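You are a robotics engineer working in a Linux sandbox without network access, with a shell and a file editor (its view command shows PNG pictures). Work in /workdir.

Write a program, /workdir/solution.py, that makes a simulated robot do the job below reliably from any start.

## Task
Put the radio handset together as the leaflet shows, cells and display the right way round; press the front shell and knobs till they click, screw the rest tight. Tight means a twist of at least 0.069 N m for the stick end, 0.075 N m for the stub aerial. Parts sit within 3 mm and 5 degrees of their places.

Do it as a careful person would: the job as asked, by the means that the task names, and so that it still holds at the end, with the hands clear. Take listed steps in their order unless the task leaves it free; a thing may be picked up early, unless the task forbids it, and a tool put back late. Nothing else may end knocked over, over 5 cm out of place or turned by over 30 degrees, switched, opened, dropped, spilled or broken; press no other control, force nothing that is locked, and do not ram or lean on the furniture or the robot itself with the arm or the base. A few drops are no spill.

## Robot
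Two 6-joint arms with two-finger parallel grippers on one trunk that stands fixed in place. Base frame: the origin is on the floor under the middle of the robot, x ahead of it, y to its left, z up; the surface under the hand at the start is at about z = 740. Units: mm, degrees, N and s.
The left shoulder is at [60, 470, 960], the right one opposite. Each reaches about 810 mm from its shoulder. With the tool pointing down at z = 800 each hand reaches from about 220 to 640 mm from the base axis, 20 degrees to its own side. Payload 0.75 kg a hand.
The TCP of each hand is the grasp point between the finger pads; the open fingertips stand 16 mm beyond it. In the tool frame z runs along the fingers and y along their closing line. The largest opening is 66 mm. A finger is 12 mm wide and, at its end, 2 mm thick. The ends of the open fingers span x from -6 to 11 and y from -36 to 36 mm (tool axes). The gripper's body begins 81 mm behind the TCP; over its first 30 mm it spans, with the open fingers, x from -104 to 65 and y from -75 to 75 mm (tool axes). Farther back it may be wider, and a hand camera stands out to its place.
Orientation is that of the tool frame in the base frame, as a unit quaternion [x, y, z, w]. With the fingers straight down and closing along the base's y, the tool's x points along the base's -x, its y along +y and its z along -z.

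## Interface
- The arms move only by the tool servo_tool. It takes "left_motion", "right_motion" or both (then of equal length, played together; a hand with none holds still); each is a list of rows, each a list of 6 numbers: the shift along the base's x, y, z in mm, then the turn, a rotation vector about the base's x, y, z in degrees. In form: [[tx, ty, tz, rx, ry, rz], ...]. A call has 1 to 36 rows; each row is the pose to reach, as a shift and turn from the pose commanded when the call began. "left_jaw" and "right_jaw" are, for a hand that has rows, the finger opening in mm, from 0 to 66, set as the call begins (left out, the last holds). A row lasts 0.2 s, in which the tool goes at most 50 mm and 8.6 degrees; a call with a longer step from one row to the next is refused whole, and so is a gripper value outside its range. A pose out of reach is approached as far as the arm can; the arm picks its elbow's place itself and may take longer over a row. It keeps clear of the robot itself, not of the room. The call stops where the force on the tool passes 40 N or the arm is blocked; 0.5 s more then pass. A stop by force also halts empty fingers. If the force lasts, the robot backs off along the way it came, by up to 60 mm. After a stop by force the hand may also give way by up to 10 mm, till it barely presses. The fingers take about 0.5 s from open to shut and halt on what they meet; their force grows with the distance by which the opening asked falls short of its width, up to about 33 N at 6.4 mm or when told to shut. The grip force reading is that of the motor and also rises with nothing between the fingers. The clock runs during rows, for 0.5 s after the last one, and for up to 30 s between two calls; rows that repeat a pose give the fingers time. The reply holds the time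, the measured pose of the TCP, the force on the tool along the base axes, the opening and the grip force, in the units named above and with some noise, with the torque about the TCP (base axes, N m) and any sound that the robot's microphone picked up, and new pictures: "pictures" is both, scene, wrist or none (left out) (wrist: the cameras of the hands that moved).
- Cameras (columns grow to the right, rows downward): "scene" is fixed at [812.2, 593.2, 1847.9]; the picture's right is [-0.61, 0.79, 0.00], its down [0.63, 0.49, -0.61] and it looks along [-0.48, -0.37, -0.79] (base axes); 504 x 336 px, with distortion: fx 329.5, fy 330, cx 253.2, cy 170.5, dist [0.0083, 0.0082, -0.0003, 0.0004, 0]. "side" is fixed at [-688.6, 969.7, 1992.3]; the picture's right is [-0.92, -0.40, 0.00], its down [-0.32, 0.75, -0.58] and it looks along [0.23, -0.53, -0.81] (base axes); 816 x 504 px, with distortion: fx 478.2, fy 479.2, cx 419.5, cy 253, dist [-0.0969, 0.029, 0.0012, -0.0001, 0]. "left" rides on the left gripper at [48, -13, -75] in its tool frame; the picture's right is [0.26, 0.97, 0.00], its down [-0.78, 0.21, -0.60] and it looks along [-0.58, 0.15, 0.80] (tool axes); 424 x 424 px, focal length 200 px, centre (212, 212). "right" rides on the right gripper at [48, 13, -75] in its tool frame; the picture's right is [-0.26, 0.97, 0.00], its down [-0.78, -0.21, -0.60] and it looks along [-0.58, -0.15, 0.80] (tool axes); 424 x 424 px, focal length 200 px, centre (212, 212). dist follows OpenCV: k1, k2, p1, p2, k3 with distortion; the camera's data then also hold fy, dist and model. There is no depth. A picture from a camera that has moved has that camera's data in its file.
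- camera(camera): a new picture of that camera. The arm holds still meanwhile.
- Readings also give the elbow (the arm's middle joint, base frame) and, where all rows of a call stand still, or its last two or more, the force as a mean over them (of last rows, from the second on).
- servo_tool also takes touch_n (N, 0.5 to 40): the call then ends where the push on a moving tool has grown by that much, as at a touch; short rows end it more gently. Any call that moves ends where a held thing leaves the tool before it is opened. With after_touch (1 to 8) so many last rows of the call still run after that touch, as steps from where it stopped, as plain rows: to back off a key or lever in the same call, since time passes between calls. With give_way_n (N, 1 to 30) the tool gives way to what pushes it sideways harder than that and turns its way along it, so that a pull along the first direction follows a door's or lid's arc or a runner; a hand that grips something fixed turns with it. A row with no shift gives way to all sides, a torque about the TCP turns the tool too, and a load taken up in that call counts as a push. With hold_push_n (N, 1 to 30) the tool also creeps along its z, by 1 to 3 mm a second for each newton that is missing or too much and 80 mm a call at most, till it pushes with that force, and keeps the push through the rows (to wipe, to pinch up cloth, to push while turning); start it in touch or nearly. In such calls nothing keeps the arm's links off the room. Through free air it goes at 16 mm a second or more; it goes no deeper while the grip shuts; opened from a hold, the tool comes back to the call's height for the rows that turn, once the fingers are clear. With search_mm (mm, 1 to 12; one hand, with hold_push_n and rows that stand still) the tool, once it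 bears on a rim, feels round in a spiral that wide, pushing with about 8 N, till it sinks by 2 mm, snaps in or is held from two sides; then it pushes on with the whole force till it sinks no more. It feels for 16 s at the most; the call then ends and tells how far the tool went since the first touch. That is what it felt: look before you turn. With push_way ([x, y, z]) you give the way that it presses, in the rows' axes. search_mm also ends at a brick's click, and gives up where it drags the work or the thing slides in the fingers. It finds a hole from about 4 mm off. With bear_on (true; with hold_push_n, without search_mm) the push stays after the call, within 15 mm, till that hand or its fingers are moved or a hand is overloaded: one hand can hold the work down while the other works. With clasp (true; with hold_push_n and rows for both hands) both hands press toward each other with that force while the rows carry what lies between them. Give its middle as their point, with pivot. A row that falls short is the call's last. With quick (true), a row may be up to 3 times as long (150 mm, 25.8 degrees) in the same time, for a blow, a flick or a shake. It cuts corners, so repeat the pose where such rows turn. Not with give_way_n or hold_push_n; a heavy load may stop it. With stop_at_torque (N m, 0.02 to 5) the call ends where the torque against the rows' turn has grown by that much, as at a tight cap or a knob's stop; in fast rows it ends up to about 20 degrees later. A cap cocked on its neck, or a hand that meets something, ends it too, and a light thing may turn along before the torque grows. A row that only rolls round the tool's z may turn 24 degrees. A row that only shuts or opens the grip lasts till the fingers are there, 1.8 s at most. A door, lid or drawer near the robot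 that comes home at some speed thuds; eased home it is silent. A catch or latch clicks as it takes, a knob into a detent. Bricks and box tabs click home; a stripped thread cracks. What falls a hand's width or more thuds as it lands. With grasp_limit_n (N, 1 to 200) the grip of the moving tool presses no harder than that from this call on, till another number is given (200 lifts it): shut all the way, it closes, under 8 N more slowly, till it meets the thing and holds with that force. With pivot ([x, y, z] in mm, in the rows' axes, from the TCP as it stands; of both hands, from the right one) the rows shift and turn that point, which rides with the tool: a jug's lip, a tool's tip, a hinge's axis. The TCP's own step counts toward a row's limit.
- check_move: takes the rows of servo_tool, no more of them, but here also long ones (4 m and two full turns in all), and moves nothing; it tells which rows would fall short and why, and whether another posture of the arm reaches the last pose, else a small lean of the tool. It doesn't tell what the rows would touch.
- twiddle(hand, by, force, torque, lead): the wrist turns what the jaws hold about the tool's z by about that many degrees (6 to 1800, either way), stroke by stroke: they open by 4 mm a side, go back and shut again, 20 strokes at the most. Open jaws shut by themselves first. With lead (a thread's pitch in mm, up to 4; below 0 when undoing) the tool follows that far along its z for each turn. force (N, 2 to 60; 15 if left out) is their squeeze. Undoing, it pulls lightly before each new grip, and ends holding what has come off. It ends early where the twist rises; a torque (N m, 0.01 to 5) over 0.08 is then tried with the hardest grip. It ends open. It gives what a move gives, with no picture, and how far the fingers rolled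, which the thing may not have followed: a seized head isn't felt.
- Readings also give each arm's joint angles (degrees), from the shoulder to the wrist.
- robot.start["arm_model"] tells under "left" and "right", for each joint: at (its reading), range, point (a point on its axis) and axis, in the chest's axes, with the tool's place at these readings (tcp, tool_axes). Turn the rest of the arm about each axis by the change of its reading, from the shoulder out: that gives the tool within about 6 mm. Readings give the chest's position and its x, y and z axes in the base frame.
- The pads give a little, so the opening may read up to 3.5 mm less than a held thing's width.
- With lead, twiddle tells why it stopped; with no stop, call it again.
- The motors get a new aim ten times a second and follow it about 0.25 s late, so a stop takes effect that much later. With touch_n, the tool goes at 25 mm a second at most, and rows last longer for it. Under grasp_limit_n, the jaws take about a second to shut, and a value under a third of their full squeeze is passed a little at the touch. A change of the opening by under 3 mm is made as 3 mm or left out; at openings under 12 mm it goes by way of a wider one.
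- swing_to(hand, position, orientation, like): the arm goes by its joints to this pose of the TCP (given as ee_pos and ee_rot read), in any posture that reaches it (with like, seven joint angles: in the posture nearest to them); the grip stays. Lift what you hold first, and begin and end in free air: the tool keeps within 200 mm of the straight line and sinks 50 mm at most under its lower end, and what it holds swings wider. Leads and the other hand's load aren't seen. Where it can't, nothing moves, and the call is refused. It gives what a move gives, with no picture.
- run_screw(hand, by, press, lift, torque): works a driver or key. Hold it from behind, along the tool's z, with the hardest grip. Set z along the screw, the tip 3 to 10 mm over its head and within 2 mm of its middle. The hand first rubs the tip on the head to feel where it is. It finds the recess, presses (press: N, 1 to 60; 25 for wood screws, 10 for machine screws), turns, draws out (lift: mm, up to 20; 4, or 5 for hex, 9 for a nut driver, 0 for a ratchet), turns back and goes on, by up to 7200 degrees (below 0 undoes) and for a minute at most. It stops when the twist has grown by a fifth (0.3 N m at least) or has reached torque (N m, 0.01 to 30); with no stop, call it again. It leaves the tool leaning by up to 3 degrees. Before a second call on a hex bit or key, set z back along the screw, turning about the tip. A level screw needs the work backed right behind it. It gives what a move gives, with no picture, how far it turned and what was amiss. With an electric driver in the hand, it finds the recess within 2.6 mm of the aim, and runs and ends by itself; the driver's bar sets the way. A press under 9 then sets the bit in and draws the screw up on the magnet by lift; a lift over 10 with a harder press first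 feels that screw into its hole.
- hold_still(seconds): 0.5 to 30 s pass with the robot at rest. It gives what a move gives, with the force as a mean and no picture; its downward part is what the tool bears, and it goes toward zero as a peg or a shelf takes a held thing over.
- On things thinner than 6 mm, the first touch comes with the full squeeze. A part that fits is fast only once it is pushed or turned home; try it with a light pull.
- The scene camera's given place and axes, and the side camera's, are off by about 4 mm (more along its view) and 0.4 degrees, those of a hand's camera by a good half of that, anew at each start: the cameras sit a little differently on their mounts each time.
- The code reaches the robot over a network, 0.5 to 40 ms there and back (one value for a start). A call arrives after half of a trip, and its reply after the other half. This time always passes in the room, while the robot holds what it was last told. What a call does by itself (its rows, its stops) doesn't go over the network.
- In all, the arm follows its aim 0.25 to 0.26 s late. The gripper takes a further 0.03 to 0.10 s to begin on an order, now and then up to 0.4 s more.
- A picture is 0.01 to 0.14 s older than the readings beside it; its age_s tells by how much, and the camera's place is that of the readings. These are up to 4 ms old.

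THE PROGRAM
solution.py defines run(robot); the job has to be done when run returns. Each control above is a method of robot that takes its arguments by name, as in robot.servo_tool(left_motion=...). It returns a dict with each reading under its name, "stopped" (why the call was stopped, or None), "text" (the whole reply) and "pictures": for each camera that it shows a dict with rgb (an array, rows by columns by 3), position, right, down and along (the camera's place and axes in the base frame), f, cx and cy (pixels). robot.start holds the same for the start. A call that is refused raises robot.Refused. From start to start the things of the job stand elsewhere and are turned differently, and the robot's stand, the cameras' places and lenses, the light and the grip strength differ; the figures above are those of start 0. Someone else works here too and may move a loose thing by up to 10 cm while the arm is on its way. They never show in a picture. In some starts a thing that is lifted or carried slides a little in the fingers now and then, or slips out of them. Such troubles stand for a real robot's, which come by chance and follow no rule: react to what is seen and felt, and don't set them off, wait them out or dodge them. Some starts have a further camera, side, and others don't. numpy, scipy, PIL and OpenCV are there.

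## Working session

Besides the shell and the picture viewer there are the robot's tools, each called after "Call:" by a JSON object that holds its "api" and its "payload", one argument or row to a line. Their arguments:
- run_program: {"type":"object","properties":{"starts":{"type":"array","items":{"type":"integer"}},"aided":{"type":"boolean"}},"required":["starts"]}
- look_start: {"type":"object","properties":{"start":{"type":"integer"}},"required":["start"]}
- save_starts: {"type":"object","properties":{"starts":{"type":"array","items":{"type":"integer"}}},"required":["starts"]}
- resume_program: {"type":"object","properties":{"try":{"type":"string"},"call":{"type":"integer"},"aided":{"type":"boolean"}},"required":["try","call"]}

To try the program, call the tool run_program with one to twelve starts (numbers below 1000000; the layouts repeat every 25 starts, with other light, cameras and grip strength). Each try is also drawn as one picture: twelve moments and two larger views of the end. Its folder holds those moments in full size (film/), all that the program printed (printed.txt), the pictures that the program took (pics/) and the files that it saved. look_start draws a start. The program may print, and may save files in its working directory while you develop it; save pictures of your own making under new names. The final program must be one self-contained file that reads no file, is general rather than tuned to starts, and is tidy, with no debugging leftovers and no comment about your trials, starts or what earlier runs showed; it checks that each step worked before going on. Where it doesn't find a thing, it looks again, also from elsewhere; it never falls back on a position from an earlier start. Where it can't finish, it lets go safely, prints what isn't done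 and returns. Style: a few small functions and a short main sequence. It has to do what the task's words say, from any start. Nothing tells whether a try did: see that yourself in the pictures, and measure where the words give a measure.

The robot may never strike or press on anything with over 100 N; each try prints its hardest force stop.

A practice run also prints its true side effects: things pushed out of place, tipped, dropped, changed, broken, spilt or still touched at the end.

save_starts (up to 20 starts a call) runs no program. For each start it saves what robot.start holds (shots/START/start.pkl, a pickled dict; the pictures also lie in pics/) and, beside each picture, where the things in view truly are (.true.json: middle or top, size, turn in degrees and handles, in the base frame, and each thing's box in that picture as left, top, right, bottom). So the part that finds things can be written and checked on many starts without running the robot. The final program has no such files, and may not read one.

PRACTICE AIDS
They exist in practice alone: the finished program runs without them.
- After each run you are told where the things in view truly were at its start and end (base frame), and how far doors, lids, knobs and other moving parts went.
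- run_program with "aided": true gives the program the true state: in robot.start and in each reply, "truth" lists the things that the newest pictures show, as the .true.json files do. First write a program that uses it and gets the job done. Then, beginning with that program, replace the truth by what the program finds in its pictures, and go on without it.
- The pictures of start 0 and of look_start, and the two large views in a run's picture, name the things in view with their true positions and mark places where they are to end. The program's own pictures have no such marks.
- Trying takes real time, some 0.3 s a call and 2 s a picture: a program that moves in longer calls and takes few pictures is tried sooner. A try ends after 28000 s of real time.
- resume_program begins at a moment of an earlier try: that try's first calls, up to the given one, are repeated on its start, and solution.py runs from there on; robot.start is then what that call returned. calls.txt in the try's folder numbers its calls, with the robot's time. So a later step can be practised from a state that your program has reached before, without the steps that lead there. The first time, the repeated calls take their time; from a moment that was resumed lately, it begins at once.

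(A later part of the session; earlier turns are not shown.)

```bash
cd /workdir && cat src/h_planning.py
```

```text
# ---------------------------------------------------------------- planning

Grips = collections.namedtuple('Grips', 'poses widths openings fine sort costs')
Leg = collections.namedtuple('Leg', 'cost arm grip width opening target final')
STEEPEST, TURN_COST, STOPOVER_COST = 66, 10, 20


def tilt(tools):
    return np.degrees(np.arccos(np.clip(-tools[..., 2, 2], -1, 1)))


def tool_at(points, azimuth, lean=0, roll=0):
    """A tool that points down, leaning so that it reaches out along the azimuth."""
    return pose(points) @ about(Z, azimuth) @ about(Y, 180 - lean) @ about(Z, roll)


def azimuth(vectors):
    return np.degrees(np.arctan2(vectors[..., 1], vectors[..., 0]))


def some(grips, which):
    return Grips(*(values[which] for values in grips))


def all_grips(part):
    """Tool poses in the part's frame. Grips of one sort differ only in ways that do not matter once it is lifted."""
    rows = np.array([(*point, *turn, width, index, k * (len(hold) < ROUND), lean, depth, gap)
                     for index, hold in enumerate(part.kind.holds) for k, (point, turn, width) in enumerate(hold)
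                     for lean, depth, gap in itertools.product(range(-180, 180, 5), (4, 2), (5, 3))])
    widths, index, side, lean, depth, gap = rows[:, 6:].T
    across = np.where((part.fixing == SCREW) & (lean == 0), 0.5, PAD_MIDDLE)
    poses = pose(rows[:, :3], rows[:, 3:6]) @ about(Y, 180 - lean) @ pose(np.c_[-across, 0 * lean, depth - FINGERTIP])
    upward = (levelled(part.kind, part.frame) @ poses)[:, 2, :2]
    sort = np.unique(np.c_[index, side, (30 * upward).round()], axis=0, return_inverse=True)[1].ravel()
    costs = np.where(abs(upward[:, 1]) < 0.45, (4 - depth) / 4 + (5 - gap) / 2 + index / 4, np.inf)
    return Grips(poses, widths, widths + 2 * gap, index == 0, sort, costs)


def awkwardness(arm, tools):
    """The cost of a tool pose and of the way up from it."""
    strain = np.maximum(arm.strain(tools), arm.strain(raised(tools, 25)))
    return np.where(tilt(tools) < STEEPEST, strain + (tilt(tools) / 25) ** 2, np.inf)


def usable_grips(arm, part, relief):
    """The cheapest grip of each sort with which the arm can take the part where it lies; mishaps shuffle them."""
    def self_contact(grips):
        points = apply(grips.poses, finger_points(grips.openings))
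        return np.interp([part.kind.shape.distance(each).min() for each in points], (0.5, 2), (3, 0), np.inf)

    grips = all_grips(part)
    grips.costs[:] += np.random.default_rng(part.mishaps).random(grips.sort.max() + 1)[grips.sort] * part.mishaps
    for cost in (lambda grips: awkwardness(arm, part.frame @ grips.poses),
                 lambda grips: relief.crowding(part.frame @ grips.poses, grips.openings), self_contact):
        grips.costs[:] += cost(grips)
        grips = some(grips, np.argsort(grips.costs)[:(grips.costs < np.inf).sum()])
    return some(grips, np.unique(grips.sort, return_index=True)[1])


def cheapest_leg(arm, grips, targets, costs, relief, final, prospect=None):
    """targets and costs have a row for each grip. What is dear to compute is computed only where it can matter."""
    tools = targets @ grips.poses[:, None]
    costs = costs + grips.costs[:, None] + awkwardness(arm, tools)
    best = Leg(np.inf, *[None] * 6)
    for chunk in np.array_split(np.argsort(costs, axis=None)[:4000], 20):
        g, t = np.unravel_index(chunk, costs.shape)
        if len(chunk) == 0 or costs[g[0], t[0]] >= best.cost:
            break
        totals = costs[g, t] + relief.crowding(tools[g, t], grips.openings[g]) + (prospect(g, t) if prospect else 0)
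        g, t = g[totals.argmin()], t[totals.argmin()]
        if totals.min() < best.cost:
            best = Leg(totals.min(), arm, grips.poses[g], grips.widths[g], grips.openings[g], targets[g, t], final)
    return best


def seating(bench, part, arm, grips, relief):
    seats = alike_poses(part.kind, bench.shell.frame @ part.seat)
    tilts = tilt(alike_poses(part.kind, part.seat) @ grips.poses[:, None])
    camera_outside = dot((seats @ grips.poses[:, None])[..., :3, 0], seats[0, :3, 3] - bench.shell.frame[:3, 3]) / 60
    steepest = 1 if part.kind in ON_STUDS else 31 if part.kind is FRONT or part.steps > 5 else 16
    its_turn = all(map(is_done, [bench.shell] + bench.parts[:bench.parts.index(part)]))
    costs = np.where(its_turn & grips.fine[:, None] & (tilts < steepest), tilts / 5, np.inf)
    costs += np.maximum(0, camera_outside + 0.5)
    return cheapest_leg(arm, grips, np.broadcast_to(seats, costs.shape + (4, 4)), costs, relief, True)


def stopover(bench, part, arm, grips, relief, turn, short):
    """A leg to a free spot, on which the part may be turned by a quarter about the fingers' closing line.

    It is let go short of level by so many halves of the angle at which it would topple, and falls the rest.
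    """
    kind, level = part.kind, levelled(part.kind, part.frame)
    lean = short * min(20, np.degrees(np.arctan2(min(kind.size[:2]), np.ptp(kind.shape.corners[:, 2]))) / 2)
    lines = (level @ grips.poses)[:, :3, 1]
    square = about(Z, 90 - azimuth(lines)) @ level
    useful = part.uprightness(about(Y, turn) @ square) >= part.uprightness(level) + abs(turn) / 180 - 0.1
    useful &= tilt(about(Y, turn - lean) @ square @ grips.poses) < STEEPEST
    grips, square = some(grips, useful), square[useful]
    x, y, _ = bench.mat[:3, 3]
    spots = lattice(np.arange(x - 170, x + 150, 20), np.arange(y - 200, y + 560, 20), 0)
    rest = about(Y, turn) @ about(Z, 90 - azimuth(lines[:1])) @ level
    radius = norm((apply(rest, kind.shape.corners) - middle_of(kind, rest)[:, None])[..., :2]).max(initial=0)
    spots = spots[(relief.room[cells(spots)] > radius + 4) & (norm((spots - shoulder(arm.side))[:, :2]) < 720)]
    spots, yaws = np.repeat(spots, 12, 0), np.tile(np.arange(0, 360, 30), len(spots))
    places = pose(spots + np.outer(ground(bench.floors(kind), spots), Z), np.outer(yaws, Z))
    released, rests = (centred(kind, about(Y, angle) @ square, 0) for angle in (turn - lean, turn))
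    released, rests = (raised(frames, -lowest(kind, frames)) for frames in (released, rests))
    standing = (part.uprightness(rests) > 0.9)[:, None]
    costs = np.maximum(0, norm((spots - shoulder(bench.left.side))[:, :2]) - 540) / np.where(standing, 12, 50)
    costs += TURN_COST if turn else STOPOVER_COST + 6 * abs(short)
    costs += np.maximum(0, 2 - (relief.room[cells(spots)] - radius) / 15)
    costs += (spots[:, 0] < x - 150) + 3 * (norm((spots - middle_of(kind, part.frame))[:, :2]) < 30) * (turn == 0)

    def prospect(g, t):
        return turning_cost(bench, kind, places[t] @ rests[g], relief) * (abs(rests[g, 2, 2]) < 0.5) * ~standing[g, 0]

    return cheapest_leg(arm, grips, places @ released[:, None], costs, relief, False, prospect)


def turning_cost(bench, kind, frames, relief):
    """How hard it will be to stand a part up that lies in each of the frames."""
    tools = np.array([tool_at(middle_of(kind, frames) + 2 * Z, azimuth(-frames[:, :3, 2]), lean, roll)
                      for lean, roll in ((36, 0), (42, 180))]) @ pose((-PAD_MIDDLE, 0, 2 - FINGERTIP))
    costs = np.minimum(*(arm.strain(tools) for arm in bench.arms))
    costs += np.maximum(0, 15 - relief.gap(apply(tools, BODY_POINTS[::3]))) / 3
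    return np.minimum(10, costs.min(0))


def work_site(bench, arm, grips, relief):
    """A leg that takes the back shell to free table where the arm can work on it pointing straight down.

    It keeps away from tall things, which may stand on a wider foot.
    """
    x, y, _ = bench.mat[:3, 3]
    places = lattice(np.arange(x - 120, x + 100, 10), np.arange(y + 400, y + 640, 10), TABLE_TOP,
                     0, 0, range(0, 360, 15))
    sites = pose(places[:, :3], places[:, 3:])
    footprint = np.vstack([lattice(range(-70, 71, 10), range(-90, 91, 10), 0), (95, 0, 0)])
    under = cells(apply(sites, footprint))
    room, near_tall = relief.room[under].min(-1), (grown(bench.backdrop, 32)[under] > TABLE_TOP + 50).any(-1)
    seats = apply(sites, np.array([part.seat[:3, 3] for part in bench.parts]))
    radii = norm((seats - shoulder(arm.side))[..., :2])
    costs = np.where(room > 6, 60 / (room + 1), np.inf) + (np.maximum(0, abs(radii - 370).max(-1) - 90) / 40) ** 2
    costs += np.maximum(0, x - 130 - seats[..., 0].min(-1)) / 20 + 15 * near_tall
    best = np.argsort(costs)[:600]
    sites = np.broadcast_to(sites[best], (len(grips.poses), len(best), 4, 4))
    return cheapest_leg(arm, grips, sites, costs[best], relief, True)


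def possible_legs(bench, part, relief, tight):
    """The cheapest legs of several kinds; tight is the relief among which the part is taken."""
    grips = usable_grips(bench.left, part, tight)
    if part is bench.shell:
        return [work_site(bench, bench.left, grips, relief)]
    legs = [seating(bench, part, bench.left, grips, relief)]
    if legs[0].cost > STOPOVER_COST:
        for arm, grips in ((bench.left, grips), (bench.right, usable_grips(bench.right, part, tight))):
            for turn, short, least in ((90, 1, TURN_COST), (-90, -1, TURN_COST), (0, 0, STOPOVER_COST),
                                       (0, 1, STOPOVER_COST + 8), (0, -1, STOPOVER_COST + 8)):
                if len(grips.poses) and min(leg.cost for leg in legs) > least:
                    legs.append(stopover(bench, part, arm, grips, relief, turn, short))
    return legs


def plan(bench, part):
    """The cheapest next leg of the part's way to its seat."""
    if part.kind.repeats == ROUND and abs(part.frame[2, 2]) < 0.9:
        part.frame = part.frame @ about(Z, azimuth(part.frame[2]))
    relief = Relief(bench, part)
    for shrink in (0, 3, 6):
        leg = min(possible_legs(bench, part, relief, Relief(bench, part, shrink=shrink)), key=lambda leg: leg.cost)
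        if leg.cost < np.inf:
            return leg
    bench.doubted.append(middle_of(part.kind, part.frame))
    raise Mishap('no way to take it')


def obstacle(bench, part):
    """The loose part that has to go before this one can be taken, if there is one."""
    others = [other for other in bench.parts if other is not part and other.frame is not None and not other.seated]
    others.sort(key=lambda other: norm((other.frame - part.frame)[:3, 3]))
    for count in range(min(8, len(others)) + 1):
        relief = Relief(bench, part, *others[:count])
        if any(len(usable_grips(arm, part, relief).poses) for arm in bench.arms):
            return others[count - 1] if count else None
```

```bash
cd /workdir && cat src/e_arm.py
```

```text
# ---------------------------------------------------------------- arms

ROWS_PER_CALL, LONGEST_SPAN = 36, 590
STIFFNESS = np.array([0.75, 4.6, 5.0, 0.17, 0.65, 0.17])  # N m per degree
STILL = np.array([0.02, 0.02, 0.025, 0.06, 0.06, 0.15])


class Mishap(Exception):
    """A step did not go as planned."""


class Arm:
    """One arm. Its joints trail their aims by a lag that depends on the way they last moved."""

    def __init__(self, robot, name):
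        self.robot, self.name, self.side, self.other = robot, name, 1 if name == 'right' else -1, None
        self.errors, self.white_balance = np.zeros(18), np.ones(3, np.float32)
        self.lag_rising = np.array([-0.18, 0.25, -0.1, -0.1, -0.3, -0.25])
        self.lag_falling = np.array([0.15, 2.55, 0.7, 0.17, 0.22, 0.15])
        self.held, self.taken_at, self.clicked, self.aim_known = None, None, False, False
        self.read(robot.start)
        self.aim = self.joints

    def read(self, reply):
        """Takes over a reply's readings; the tool's position refines the rounded joint angles."""
        joints = np.delete(reply[self.name + '_joint angles'], 2).astype(float)
        slopes = jacobian(self.side, joints)[:3]
        miss = reply[self.name + '_ee_pos'] - forward(self.side, joints)[:3, 3]
        self.joints = joints + slopes.T @ np.linalg.solve(slopes @ slopes.T + 20 * np.eye(3), miss)
        self.opening = reply[self.name + '_gripper_width']
        self.twist = reply[self.name + '_wrist_torque'][2]
        self.clicked |= any(sound in str(reply.get('heard')) for sound in ('snap', 'click'))
        self.reply = reply

    def call(self, control, aim, **arguments):
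        try:
            self.read(getattr(self.robot, control)(**arguments))
        except self.robot.Refused as refusal:
            raise Mishap(refusal) from refusal
        self.aim = aim
        if self.reply['stopped']:
            self.other.read(self.reply)
            self.other.lose_aim()
            self.lose_aim()
            raise Mishap(self.reply['stopped'])

    def base(self, errors):
        return pose(shoulder(self.side) + errors[..., 12:15], errors[..., 15:]) @ pose(-shoulder(self.side))

    def true_pose(self, joints, errors=None):
        errors = self.errors if errors is None else errors
        return self.base(errors) @ forward(self.side, joints + errors[..., :6])

    def mount(self, errors=None):
        return nudged(camera_mount(self.side), (self.errors if errors is None else errors)[..., 6:12])

    @property
    def tool(self):
        return self.true_pose(self.joints)

    def height_over(self, tool):
        return self.tool[2, 3] - tool[2, 3]

    def joints_for(self, tool):
        return inverse(self.side, inv(self.base(self.errors)) @ tool) - self.errors[:6]

    def strain(self, tools):
        """A cost for each tool pose that grows toward a straight elbow and the joints' limits; infinite beyond."""
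        waist, lift, elbow, twist, wrist, roll = np.moveaxis(self.joints_for(tools), -1, 0)
        margins = np.stack([100 - abs(waist), (69.5 - lift) * 2, lift + 45, elbow - 20, 140 - elbow,
                            (125 - abs(twist)) / 2, wrist - 14, 123 - wrist, (168 - abs(roll)) / 2])
        costs = (np.maximum(0, 1 - margins / 15) ** 2).sum(0) + (np.maximum(0, 42 - elbow) / 7) ** 2
        return np.where(margins.min(0) < 0, np.inf, costs)

    def within_reach(self, tool):
        """The pose, drawn toward the shoulder if it lies too far out."""
        wrist = tool[:3, 3] - tool[:3, 2] * HAND - shoulder(self.side)
        excess = norm(wrist[:2]) - np.sqrt(LONGEST_SPAN ** 2 - wrist[2] ** 2)
        return shifted(tool, -max(0, excess) * unit(wrist * (1, 1, 0)))

    def in_steps(self, aims):
        """The joint aims, with more of them between those that lie too far apart for one row."""
        poses = forward(self.side, aims)
        steps, widest = step_between(poses[:-1], poses[1:]), 7 if np.ptp(aims[:, :5], axis=0).any() else 20
        counts = np.maximum(norm(steps[:, :3]) / 40, norm(steps[:, 3:]) / widest).astype(int) + 1
        finer = np.vstack([aims[0]] + [np.linspace(a, b, n + 1)[1:] for a, b, n in zip(aims, aims[1:], counts)])
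        return finer if counts.max() == 1 else self.in_steps(finer)

    def send(self, aims, opening=None, **options):
        """Plays joint aims as rows."""
        aims = self.in_steps(np.vstack([self.aim, aims]))[1:]
        if opening is not None:
            options[self.name + '_jaw'] = float(opening)
        for chunk in np.array_split(aims, (len(aims) - 1) // ROWS_PER_CALL + 1):
            rows = step_between(forward(self.side, self.aim), forward(self.side, chunk))
            self.call('servo_tool', chunk[-1], **{self.name + '_motion': rows.tolist()}, **options)

    def lags(self, joints):
        """The lags of rising and of falling joints; the shoulder's grow with the reach."""
        sag = np.eye(6)[1] * (norm((forward(self.side, joints)[:3, 3] - shoulder(self.side))[:2]) / 450 - 1)
        return self.lag_rising + 0.6 * sag, self.lag_falling + 1.9 * sag

    def follow(self, path, learn=0.2, **options):
        """Leads the joints along a path, taking up their play first and at each reversal."""
        path = np.vstack([self.joints, path])
        idle = np.ptp(path, axis=0) < STILL
        path[:, idle] = self.joints[idle]
        lag, way, aims = self.joints - self.aim, np.zeros(6), []
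        for start, end in zip(path, path[1:]):
            way = np.where(abs(end - start) * len(path) > STILL, np.sign(end - start), way)
            lag = np.select([way > 0, way < 0], self.lags(end), lag)
            aims += [end - lag] if aims else [start - lag, end - lag]
        self.send(aims + aims[-1:], **options)
        if self.miss(self.true_pose(path[-1])) > 25:
            self.lose_aim()
            raise Mishap('the arm does not follow')
        miss = np.clip(self.joints - path[-1], -1, 1) * learn * self.aim_known
        self.lag_rising += miss * (way > 0)
        self.lag_falling += miss * (way < 0)

    def line(self, start, end, pace):
        """The joint angles along a straight line, pace mm apart."""
        step = step_between(start, end)
        count = int(max(norm(step[:3]), 5 * norm(step[3:])) / pace) + 1
        return self.joints_for(nudged(start, np.linspace(0 * step, step, count + 1)[1:]))

    def move(self, target, pace=15, **options):
        self.follow(self.line(self.tool, target, pace), **options)

    def bear_down(self, target, force):
        """Aims past the target by as much as each joint gives under a vertical force, so that the push is straight."""
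        joints = self.joints_for(target)
        way = -jacobian(self.side, joints)[2] * np.degrees(1) / 1000
        lag = np.where(way > 0.05, self.lag_rising, (self.lag_rising + self.lag_falling) / 2)
        aim = joints - lag + way * force / STIFFNESS
        self.send(np.linspace(self.aim, aim, 4)[[1, 2, 3, 3, 3]])

    def resting_aim(self):
        """The aim at which friction keeps every joint where it is, whatever the hand lets go of."""
        return self.joints - np.mean(self.lags(self.joints), 0)

    def lose_aim(self):
        self.aim, self.aim_known = self.resting_aim(), False

    def relax(self):
        self.send([self.resting_aim()] * 2)

    @property
    def rolled(self):
        return self.aim[5] * self.side

    def roll(self, angle, **options):
        """Turns the last joint alone; the angle grows the way that a screw goes in."""
        self.send([np.r_[self.aim[:5], angle * self.side]], **options)

    def miss(self, target):
        return norm(step_between(self.tool @ pose(Z * FINGERTIP), target @ pose(Z * FINGERTIP)) * (1, 1, 0.5, 1, 1, 1))

    def settle(self, target, tolerance):
        lags = self.lag_rising.copy(), self.lag_falling.copy()
        for _ in range(6):
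            if self.miss(target) < tolerance:
                return
            self.move(target)
        if self.miss(target) > tolerance + 3:
            self.lag_rising, self.lag_falling = lags
            raise Mishap('something is in the way')

    def feel_round(self, width):
        """Feels for an opening in a spiral, pushing down, and tells whether it found one."""
        before, lag = self.tool, self.joints - self.aim
        with contextlib.suppress(Mishap):
            self.send([self.aim] * 2, hold_push_n=5, search_mm=width, push_way=[0, 0, -1])
            self.aim, self.aim_known = self.joints - lag, False
        return self.height_over(before) < -2.5 or 'it sank' in str(self.reply['stopped'])

    def swing(self, target):
        """Goes through free air by the joints; this also sets the aim anew."""
        aim = self.joints_for(target) - (0, 1, 0.4, 0, 0, 0)
        tool = forward(self.side, aim)
        self.call('swing_to', aim, hand=self.name, position=tool[:3, 3].tolist(), like=np.insert(aim, 2, 0).tolist(),
                  orientation=Rotation.from_matrix(tool[:3, :3]).as_quat().tolist())
        self.aim_known = True

    def find_aim(self):
        if not self.aim_known:
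            self.swing(raised(self.tool, 5))

    def grip(self, opening):
        self.send([self.aim] * 4, opening)

    def look(self, shade=HAND_SHADE):
        return View(self, self.robot.camera(camera=self.name)['pictures'][self.name]['rgb'], shade)
```

```bash
cd /workdir && cat src/j_handling.py
```

```text
# ---------------------------------------------------------------- handling parts

STROKE, STEPS_PER_PART = 245, 30
TWIST_MARGIN = 0.08  # N m, for the wrist's friction and the noise of its reading


def load_points(part, held):
    """Points on the held part, which may droop in the fingers."""
    points = apply(held, np.vstack([part.kind.shape.corners, part.kind.shape.patches[0][::4]]))
    return points + np.outer(norm(points[:, :2]), 0.15 * Z)


def backed_off(tool, distance):
    """The tool moved upward in the plane of its pads."""
    return shifted(tool, distance * unit(Z - tool[2, 1] * tool[:3, 1]))


def hover(bench, arm, tool):
    """Goes to the lowest pose over the given one from which the wide-open gripper is clear of everything."""
    relief, poses = Relief(bench), raised(tool, np.arange(30, 150, 10))
    gaps = relief.gap(apply(poses, np.vstack([finger_points(WIDE_OPEN), BODY_POINTS])), 3)
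    travel(bench, arm, arm.within_reach(poses[np.argmax(gaps > 8)]), relief, opening=WIDE_OPEN)
    arm.find_aim()


def approach(bench, part):
    """Plans the part's next leg and hovers over it, until a look from there bears the plan out."""
    for _ in range(3):
        leg, before = plan(bench, part), part.frame
        hover(bench, leg.arm, part.frame @ leg.grip)
        part.frame = track(bench, part, leg.arm.look())
        if same_place(part.kind, before, part.frame, 6, 10):
            return leg
    raise Mishap('it does not stay in one place')


def depth_of(part, tool):
    """How far the fingertips reach down past the part's top."""
    return apply(part.frame, part.kind.shape.corners)[:, 2].max() - apply(tool, FINGERTIP * Z[None])[0, 2]


def straddle(part, leg):
    """Brings the open fingers down on either side of the part."""
    arm, tool = leg.arm, part.frame @ leg.grip
    above = backed_off(tool, np.clip(depth_of(part, tool), 5, 15) + 5)
    arm.grip(leg.opening)
    arm.move(above)
    arm.settle(above, 1.8)
    arm.move(tool, pace=5)
    arm.settle(tool, 1.5)


def check_grip(leg):
    if not max(1, leg.width - 4) < leg.arm.opening < leg.width + 1.5:
        raise Mishap(f'the fingers are {leg.arm.opening} mm apart')


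def take_hold(part, leg):
    """Shuts the fingers, which centres the part between them."""
    arm = leg.arm
    arm.grip(0)
    miss = step_between(leg.grip, inv(part.frame) @ arm.tool)[:3]
    arm.held = inv(shifted(leg.grip, miss - leg.grip[:3, 1] * dot(miss, leg.grip[:3, 1])))
    arm.taken_at = arm.tool
    check_grip(leg)


def lift(arm, height):
    """Rises in short steps until the arm has taken up the load, so that it cannot wedge it sideways."""
    start = arm.tool
    for _ in range(10):
        risen = arm.height_over(start)
        if risen > 5:
            return arm.move(backed_off(start, height), pace=5)
        arm.move(backed_off(start, risen + 7), pace=3, learn=0.2 if risen else 0)
    raise Mishap('it does not come up')


def carry(bench, part, arm, tool):
    travel(bench, arm, tool, Relief(bench, part), load_points(part, arm.held))


def withdraw(arm):
    arm.move(backed_off(arm.tool, 15), pace=5, learn=0)
    arm.move(arm.within_reach(raised(arm.tool, 20)))


def let_go(arm, opening):
    arm.grip(min(opening, WIDE_OPEN))
    arm.held = None
    withdraw(arm)


def put_down(bench, part, leg):
    """Sets the part down on a free spot."""
    arm, tool = leg.arm, leg.target @ inv(leg.arm.held)
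    carry(bench, part, arm, raised(tool, 15))
    check_grip(leg)
    arm.move(raised(tool, -0.5), pace=3)
    part.frame = set_down(part.kind, levelled(part.kind, arm.tool @ arm.held), bench.floors(part.kind))
    let_go(arm, leg.opening)
    if part is bench.shell:
        seek_handset(bench)
        part.seated = part.frame[2, 3] < TABLE_TOP + 1


def touch_stud(arm, home, entry):
    """Brings the held part down on its stud beside the hole, and tells how much sooner than expected they meet."""
    beside = raised(home @ pose(5 * Y), entry)
    arm.move(raised(beside, 7), pace=4)
    arm.settle(raised(beside, 7), 1.2)
    for height in np.arange(2, -9, -2.5):
        before = arm.height_over(beside)
        arm.move(raised(beside, height), pace=2, learn=0)
        if (excess := arm.height_over(beside)) > max(before - 1, height + 1.5):
            arm.move(raised(beside, excess + 5), pace=3, learn=0)
            return excess
    raise Mishap('the stud is not there')


def aim_at_seat(bench, part, arm, gripped):
    """Looks at the held part and its seat, and gives the tool's pose with the part seated.

    How far the part is from the camera shows poorly. A stud is short, so there it is found by touch.
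    """
    view = arm.look()
    arm.held = track_in_hand(part, view, gripped)
    if part.kind is not FRONT:
        track_handset(bench, view, [(part.kind.shape, view.tool @ arm.held)])
    if part.kind in ON_STUDS:
        excess = touch_stud(arm, bench.seat_of(part) @ inv(arm.held), part.entry)
        sight = (arm.held - arm.mount())[:3, 3] * (1, 0, 1)
        arm.held = shifted(arm.held, excess * sight / sight[2])
    return bench.seat_of(part) @ inv(arm.held)


def sinks_in(part, arm, home):
    """Lowers the held part into the mouth of its seat and on to the bottom; on a pocket's rim it feels for the way."""
    on_stud = part.kind in ON_STUDS
    arm.move(raised(home, part.entry + 3), pace=4)
    arm.settle(raised(home, part.entry + 3), 0.7)
    arm.move(raised(home, part.entry - 4.5), pace=2, learn=0)
    if arm.height_over(home) > part.entry - (2 if on_stud else 2.5) and (on_stud or not arm.feel_round(3)):
        return False
    if arm.height_over(home) > 1.5 or on_stud:
        arm.move(raised(arm.tool, -arm.height_over(home) - 1 - 1.5 * on_stud), pace=3, learn=0)
    return abs(arm.height_over(home)) < (1.7 if on_stud else 5.5)


def insert(bench, part, leg):
    """Puts the held part into its seat and leaves it there."""
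    arm, gripped = leg.arm, leg.arm.held
    part.leg, arm.clicked = leg, False
    carry(bench, part, arm, raised(bench.seat_of(part) @ inv(arm.held), part.entry + 16))
    for _ in range(6):
        check_grip(leg)
        home = aim_at_seat(bench, part, arm, gripped)
        if sinks_in(part, arm, home):
            part.frame, part.seated = bench.seat_of(part), True
            let_go(arm, leg.opening)
            return check_seat(bench, part)
        lift(arm, part.entry + 20 - arm.height_over(home))
        arm.find_aim()
    raise Mishap('it does not go into its seat')


def look_at_seat(bench, part):
    """A view of the handset from over the part's seat."""
    hover(bench, part.leg.arm, raised(bench.seat_of(part) @ part.leg.grip, 25))
    view = part.leg.arm.look()
    track_handset(bench, view, [])
    return view


def check_seat(bench, part):
    view = look_at_seat(bench, part)
    if not part.fast and shows_seated(bench, part, view) < 1:
        part.seated = False
        raise Mishap('it is not in its seat')


def press_home(part, leg):
    """Pushes on the part's top with shut fingers, harder and harder, until it clicks."""
    arm, tool = leg.arm, part.frame @ leg.grip
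    tool = raised(tool, depth_of(part, tool))
    arm.grip(0)
    arm.move(raised(tool, 6))
    arm.settle(raised(tool, 6), 1.2)
    arm.move(raised(tool, -1.5), pace=2, learn=0)
    for force in (5, 10, 15, 20, 25, 30, 35, 42):
        with contextlib.suppress(Mishap):
            arm.bear_down(raised(tool, arm.height_over(tool) - 0.5), force)
        if arm.clicked:
            break
    arm.relax()
    withdraw(arm)
    if not arm.clicked:
        raise Mishap('it does not click')


def tighten(arm, torque):
    """Turns on in small steps, and tells whether the twist reaches the torque."""
    for _ in range(12):
        arm.roll(arm.rolled + 2.5)
        if arm.twist > torque:
            return True
    return False


def screw_home(part, leg):
    """Turns the part stroke by stroke under a light push, until the twist is well over what it needs."""
    arm = leg.arm
    straddle(part, leg)
    start = arm.tool @ about(Z, -arm.rolled - STROKE / 2)
    for _ in range(12):
        arm.relax()
        arm.grip(leg.opening)
        arm.roll(-STROKE / 2)
        arm.settle(shifted(start, (arm.tool - start)[:3, 3] * (1, 1, 0)), 2)
        take_hold(part, leg)
        arm.bear_down(arm.tool, 6)
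        try:
            arm.roll(STROKE / 2, stop_at_torque=0.06)
        except Mishap:
            if tighten(arm, part.torque + TWIST_MARGIN):
                arm.relax()
                return let_go(arm, leg.opening)
    raise Mishap('it does not get tight')


def fasten(bench, part):
    """Presses or screws home a part that sits loose on its seat, with the hand upright."""
    if tilt(part.frame @ part.leg.grip) > 3:
        part.leg = plan(bench, part)
    hover(bench, part.leg.arm, part.frame @ part.leg.grip)
    (press_home if part.fixing == PRESS else screw_home)(part, part.leg)
    part.frame, part.fast = raised(part.frame, -part.travel), True
    check_seat(bench, part)


def move_on(bench, part):
    """Takes a loose part over one leg of its way to its seat."""
    if part.frame is None:
        raise Mishap('it is not in sight')
    if part.kind is STICK_END:
        check_hole(bench, part)
    if part.kind is FRONT and (leg := plan(bench, part)).final:
        part.leg = leg
        look_at_seat(bench, part)
    leg = approach(bench, part)
    straddle(part, leg)
    take_hold(part, leg)
    lift(leg.arm, 20)
    check_grip(leg)
    (insert if leg.final and part is not bench.shell else put_down)(bench, part, leg)


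# ---------------------------------------------------------------- the job

def free_hands(bench, part):
    """Lets go of the part, after taking it back to where it came from if it is off the ground."""
    for arm in bench.arms:
        if arm.held is not None:
            if arm.opening > 1 and not part.seated and norm(step_between(arm.tool, arm.taken_at)[:3]) > 5:
                carry(bench, part, arm, raised(arm.taken_at, 15))
                arm.move(arm.taken_at, pace=3)
            if not part.seated:
                part.frame = arm.tool @ arm.held
            arm.relax()
            let_go(arm, arm.opening + 8)
        elif arm.tool[2, 3] < MAT_TOP + 80:
            withdraw(arm)


def recover(bench, part):
    """After a mishap, frees the hands, finds the handset and the part again, and clears the way to it."""
    free_hands(bench, part)
    seek_handset(bench)
    if part is not bench.shell:
        (check_seat if part.seated else seek)(bench, part)
    part.in_doubt = False
    if not part.seated and (other := obstacle(bench, part)):
        place = other.frame[:3, 3]
        work_on(bench, [other], until=lambda moved: moved.frame is not None and norm(moved.frame[:3, 3] - place) > 40)


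def at_hand(part):
    return part.frame is None or min(norm((part.frame[:3, 3] - shoulder(side))[:2]) for side in SIGNS) < 700


def work_on(bench, parts, until):
    """Works on the first of the parts that has not got so far until all have, starting afresh after each mishap."""
    while part := next((part for part in parts if part.in_doubt or not until(part)), None):
        part.steps += 1
        if part.steps > STEPS_PER_PART:
            with contextlib.suppress(Mishap):
                free_hands(bench, part)
            raise Mishap(f'gave up on the {part.kind.name}')
        try:
            (recover if part.in_doubt else fasten if part.seated else move_on)(bench, part)
        except Mishap as mishap:
            print(f'{part.kind.name}: {mishap}'.split(';')[0])
            part.in_doubt, part.mishaps = True, part.mishaps + 1


def run(robot):
    bench = Bench(robot)
    inner = [part for part in bench.parts if part.fixing == SET]
    try:
        views = survey(bench)
        get_bearings(bench, views)
        take_stock(bench, views)
        mark_clutter(bench)
        work_on(bench, [bench.shell], until=is_done)
        work_on(bench, bench.parts, until=at_hand)
        work_on(bench, inner, until=is_done)
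        look_over(bench, inner)
        work_on(bench, bench.parts, until=is_done)
        print('The handset is put together.')
    except Mishap as mishap:
        print(f'Stopped: {mishap}. Not done:', ', '.join(part.kind.name for part in bench.parts if not is_done(part)))
    for arm in bench.arms:
        with contextlib.suppress(Mishap):
            park(bench, arm)
```

```bash
cd /workdir && cat src/g_bench.py && cat tools/mix.py && cat tools/build.py
```

```text
# ---------------------------------------------------------------- the bench

GRID_CORNER, GRID_SIZE = np.array([100, -760]), np.array([840, 1680])
MARGINS, MARGIN_COSTS = (0, 1.5, 3, 6, 12), np.array([np.inf, 10, 3, 1, 0.3])
FINGER_POINTS = np.vstack([FINGER.points[::2], FINGER.patches[0][::4], FINGER.corners])
BODY_POINTS = GRIPPER_BODY.patches[0][GRIPPER_BODY.patches[1][:, 2] > -0.5]
PARTS_AREA = np.array([(-196, -450), (210, 450)])
TRUNK = box(ANY, (372, 2000), (0, 838))
SET, PRESS, SCREW = range(3)
ON_STUDS = KNOB, STICK_END, AERIAL


class Part:
    """A part and its seat in the back shell's frame.

    From where it first meets the handset it slips in by entry, and is then pressed or screwed down by travel.
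    """

    def __init__(self, kind, seat, entry, fixing=SET, travel=0, torque=None):
        self.kind, self.seat, self.entry = kind, seat, entry
        self.fixing, self.travel, self.torque = fixing, travel, torque
        self.frame, self.leg, self.steps, self.mishaps = None, None, 0, 0
        self.seated, self.fast, self.in_doubt = False, False, False

    def uprightness(self, frames):
        """1 where the part is the same way up as in its seat, -1 where it is upside down."""
        return (frames[..., 2, :3] @ alike_poses(self.kind, self.seat)[:, 2, :3].T).max(-1)


def is_done(part):
    return part.seated and (part.fast or part.fixing == SET)


def leaflet():
    """The parts in the order of assembly."""
    return ([Part(RADIO, pose((22, 0, FLOOR)), 7)]
            + [Part(CELL, pose((-45, y + 32.5, FLOOR + 9), 90 * X), 14) for y in (47, -47)]
            + [Part(DISPLAY, pose((-14, 0, FLOOR)), 9)]
            + [Part(kind, pose((54, y, FLOOR)), 10) for kind, y in zip(TOGGLES, (74, 50, -50, -74))]
            + [Part(POT, pose((54, y, FLOOR)), 10) for y in (22, -22)]
            + [Part(kind, pose((8, y, FLOOR)), 8) for kind, y in zip(GIMBALS, (52, -52))]
            + [Part(FRONT, pose((0, 0, 12)), 20, PRESS, 1)]
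            + [Part(KNOB, pose((54, y, 36.5)), 6, PRESS, 1) for y in (22, -22)]
            + [Part(STICK_END, pose((8, y, 46.5)), 4.1, SCREW, 2.8, 0.069) for y in (52, -52)]
            + [Part(AERIAL, pose((86, 0, 27.3)), 4.5, SCREW, 3.2, 0.075)])


class Bench:
    """All that is known of the arms, the mat and the parts."""

    def __init__(self, robot):
        self.arms = self.right, self.left = Arm(robot, 'right'), Arm(robot, 'left')
        self.right.other, self.left.other = self.left, self.right
        self.shell, self.parts = Part(BACK, UPRIGHT, 0), leaflet()
        self.mat, self.backdrop, self.surveys, self.doubted = None, None, 0, []
        self.clutter = np.zeros(GRID_SIZE, bool)

    def things(self, *without):
        return [(part.kind.shape, part.frame) for part in [self.shell] + self.parts
                if part not in without and part.frame is not None]

    def outer_shell(self):
        return next((part for part in self.parts if part.kind is FRONT and part.seated), self.shell)

    def floors(self, kind):
        """What a kind of part may lie on, besides the table."""
        closed = self.outer_shell().kind is FRONT and kind in ON_STUDS
        return [(self.mat, MAT_SIZE)] + [(raised(self.outer_shell().frame, PLATE), FRONT.size[:2])] * closed

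    def seat_of(self, part):
        """Where the part sits once it is put in, turned the way that its last leg brings it."""
        seat = raised(self.shell.frame @ part.seat, part.travel * (not part.fast))
        return nearest_alike(part.kind, seat, part.leg.target)

    def over_handset(self, point):
        return (abs(apply(inv(self.shell.frame), point[None])[0, :2] - (12, 0)) < (82, 90)).all()

    def shift_handset(self, frame):
        for part in self.parts:
            if part.seated:
                part.frame = frame @ inv(self.shell.frame) @ part.frame
        self.shell.frame = frame


def cells(points):
    return tuple(np.clip((points[..., k] + 0.5 - GRID_CORNER[k]).astype(np.int32), 0, GRID_SIZE[k] - 1) for k in (0, 1))


def stamp(heights, solids, frame):
    for _, corners in solids:
        world = apply(frame, corners)
        outline = cv2.convexHull(np.stack(cells(world)[::-1], -1))
        x, y, width, height = cv2.boundingRect(outline)
        patch = heights[y:y + height, x:x + width]
        np.maximum(patch, cv2.fillConvexPoly(np.zeros_like(patch), outline - (x, y), world[:, 2].max()), out=patch)


def backdrop(bench, views):
    """The heights of the table, the mat and the clutter round it, which is wherever no view sees bare table."""
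    layers = np.array([0, 15, 35, 60, 90, 130])
    corner = bench.mat[:2, 3] + (TABLE_EDGE + 10, -600)
    votes = Votes(views, corner, corner + (520, 1340), layers)
    clear = (votes.bare > 0.25) | (votes.counts == 0) & (layers >= 35)
    clutter = np.zeros(GRID_SIZE, np.float32)
    clutter[cells(votes.spots[:, :, 0])] = TABLE_TOP + np.where(clear, layers, 200).min(-1)
    heights, known = np.full(GRID_SIZE, TABLE_TOP, np.float32), np.zeros(GRID_SIZE, np.float32)
    stamp(heights, [box(ANY, MAT_SIZE, (-1, 0))] + NEST + PINS, bench.mat)
    stamp(heights, [TRUNK], UPRIGHT)
    for shape, frame in bench.things():
        stamp(known, shape.solids, frame)
    explained = (grown(known, 16) > 0) | (grown(heights, 8) > TABLE_TOP)
    return np.maximum(heights, cv2.dilate(clutter * ~explained, np.ones((5, 5))))


def mark_clutter(bench):
    """Notes what stands round the parts' area, so that none of it is ever taken for a part."""
    bench.clutter = grown(bench.backdrop, 12) > TABLE_TOP
    rows, columns = cells(bench.mat[:2, 3] + PARTS_AREA)
    bench.clutter[slice(*rows), slice(*columns)] = False


def finger_points(openings):
    """Points on both fingers in the tool's frame, for each opening."""
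    points = FINGER_POINTS + np.multiply.outer(openings, Y / 2)[..., None, :]
    return np.concatenate([points, points * (1, -1, 1)], -2)


class Relief:
    """The heights of everything but the given parts, on a grid of 1 mm; shrink lets the fingers brush past things."""

    def __init__(self, bench, *without, shrink=0):
        heights = bench.backdrop.copy()
        for shape, frame in bench.things(*without):
            stamp(heights, shape.solids, frame)
        self.heights = -grown(-heights, shrink)
        self.grown = [grown(self.heights, margin) for margin in MARGINS]
        level = grown(self.heights, 1) == -grown(-self.heights, 1)
        level &= np.isin(self.heights, (TABLE_TOP, MAT_TOP))
        level[:cells(bench.mat[:3, 3] + X * TABLE_EDGE)[0]] = False
        self.room = cv2.distanceTransform(level.astype(np.uint8), cv2.DIST_L2, 5)

    def gap(self, points, margin=-1):
        """How far the lowest of the points lies above what is under or near it."""
        return (points[..., 2] - self.grown[margin][cells(points)]).min(-1)

    def crowding(self, tools, openings):
        """A cost for each tool pose that grows as things come near the gripper, and is infinite where it hits."""
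        fingers, body = apply(tools, finger_points(openings)), self.gap(apply(tools, BODY_POINTS), 3)
        under = cells(fingers)
        gaps = np.stack([(fingers[..., 2] - heights[under]).min(-1) for heights in self.grown], -1)
        cost = np.where(gaps < 1, MARGIN_COSTS, 0).max(-1) + np.maximum(0, 2.5 - gaps[..., 0]) / 2
        return np.where(body < 2, np.inf, cost + 3 * np.maximum(0, 1 - body / 20) ** 2)


"""planning-only stress test on recombined layouts: mix.py first count [v]"""
import sys; sys.path.insert(0,'/workdir/tools')
from rp import *
SRC={}
for d in sorted(glob.glob('/workdir/runs/0[34]*/ck')):
    if d.split('/')[-2][:3]<'034': continue
    n=min(int(f.split('/')[-1][:-4]) for f in glob.glob(d+'/*.pkl'))
    if n<70:
        st=pickle.load(open(f'{d}/{n}.pkl','rb'))
        if all(p['frame'] is not None for p in st['parts']): SRC[int(d.split('start')[1][:-3])%25]=(d,st)
SRC=list(SRC.values())
def make(seed):
    rng=np.random.default_rng(seed); d,st=SRC[seed%len(SRC)]
    b=Bench.__new__(Bench); b.arms=b.right,b.left=[Arm.__new__(Arm) for _ in 'ab']; b.shell,b.parts=Part(BACK,UPRIGHT,0),leaflet()
    for a,x in zip(b.arms,st['arms']): vars(a).update(x)
    b.mat=st['mat']; b.shell.frame=b.mat; b.doubted=[]; b.backdrop=np.load(d+'/backdrop.npz')['arr_0']; mark_clutter(b)
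    for i in sorted(range(18),key=lambda i:-b.parts[i].kind.shape.radius):
        p=b.parts[i]
        for _ in range(200):
            o=SRC[rng.integers(len(SRC))][1]; f=shifted(o['parts'][i+1]['frame'],b.mat[:3,3]-o['mat'][:3,3])
            m=middle_of(p.kind,f)
            if abs(ground_gap(p.kind,f,b.floors(p.kind)))<2 and (abs(f[2,2])>.99 or abs(f[2,2])<.05):
                g=nudged_about(m,f,np.r_[rng.normal(0,12,2),0,0,0,rng.uniform(-180,180)*(p.kind is not FRONT)])
                c=apply(g,p.kind.shape.corners)
                if abs(ground_gap(p.kind,g,b.floors(p.kind)))<2 and np.ptp(b.backdrop[cells(c)])==0 and c[:,0].min()>b.mat[0,3]-195: f=g
            P=apply(f,np.vstack([p.kind.shape.corners,p.kind.shape.patches[0]]))
            if min(norm((middle_of(p.kind,f)-shoulder(s))[:2]) for s in SIGNS)<746 and b.backdrop[cells(P)].max()<765 and all(s.distance(apply(inv(q),P)).min()>3 for s,q in b.things()): break
        p.frame=f
    return b
def sim(seed):
    b=make(seed); log=[]; bad=[]; t0=time.time()
    def work(parts,until):
        while p:=next((p for p in parts if not until(p)),None):
            p.steps+=1
            if p.steps>9: bad.append(f'{p.kind.name} STUCK {(p.frame[:3,3]).round()} '+' '.join(s for q,s in log if q is p)); p.frame=b.shell.frame@p.seat; p.seated=p.fast=True; continue
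            try: L=plan(b,p)
            except Mishap:
                log.append((p,'NOWAY')); p.mishaps+=1; p.steps+=1
                if o:=obstacle(b,p): log[-1]=(p,'NOWAY'); pl=o.frame[:3,3]; bad.append(f'[aside {o.kind.name}]'); work([o],lambda o:o.seated or norm(o.frame[:3,3]-pl)>40)
                continue
            log.append((p,f"{L.arm.name[0]}{tilt(p.frame@L.grip):.0f}/{tilt(L.target@L.grip):.0f}({L.cost:.0f})"))
            p.frame=L.target if L.final else set_down(p.kind,levelled(p.kind,L.target),b.floors(p.kind)); p.seated=p.fast=L.final
    done=lambda p:p.seated
    work([b.shell],done); work(b.parts,at_hand); work(b.parts,done)
    long=[f'{p.kind.name} '+' '.join(s for q,s in log if q is p) for p in [b.shell]+b.parts if 3<p.steps<=9 or any(q is p and s!='NOWAY' and int(s.split('(')[1][:-1])>38 for q,s in log)]
    return f'{seed} mat {b.mat[:2,3].round()} legs {len(log)} {time.time()-t0:.0f}s '+' | '.join(bad+long)
if __name__=='__main__':
    import multiprocessing as mp
    print(len(SRC)); seeds=eval(sys.argv[1])
    with mp.Pool(2) as P:
        for s in P.imap(sim,seeds): print(s,flush=True)
"""build.py [last=N] [resume=run:call] | final"""
import glob,sys,json
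s=''.join(open(f).read() for f in sorted(glob.glob('/workdir/src/*.py')))
cfg={}
for a in sys.argv[1:]:
    if '=' in a:
        k,v=a.split('='); cfg[k]=[glob.glob('/workdir/runs/'+v.split(':')[0]+'*')[0].split('/')[-1],int(v.split(':')[1])] if k=='resume' else json.loads(v)
json.dump(cfg,open('/workdir/v/cfg.json','w'))
open('/workdir/solution.py','w').write(s if 'final' in sys.argv else s+open('/workdir/tools/harness.py').read())
```

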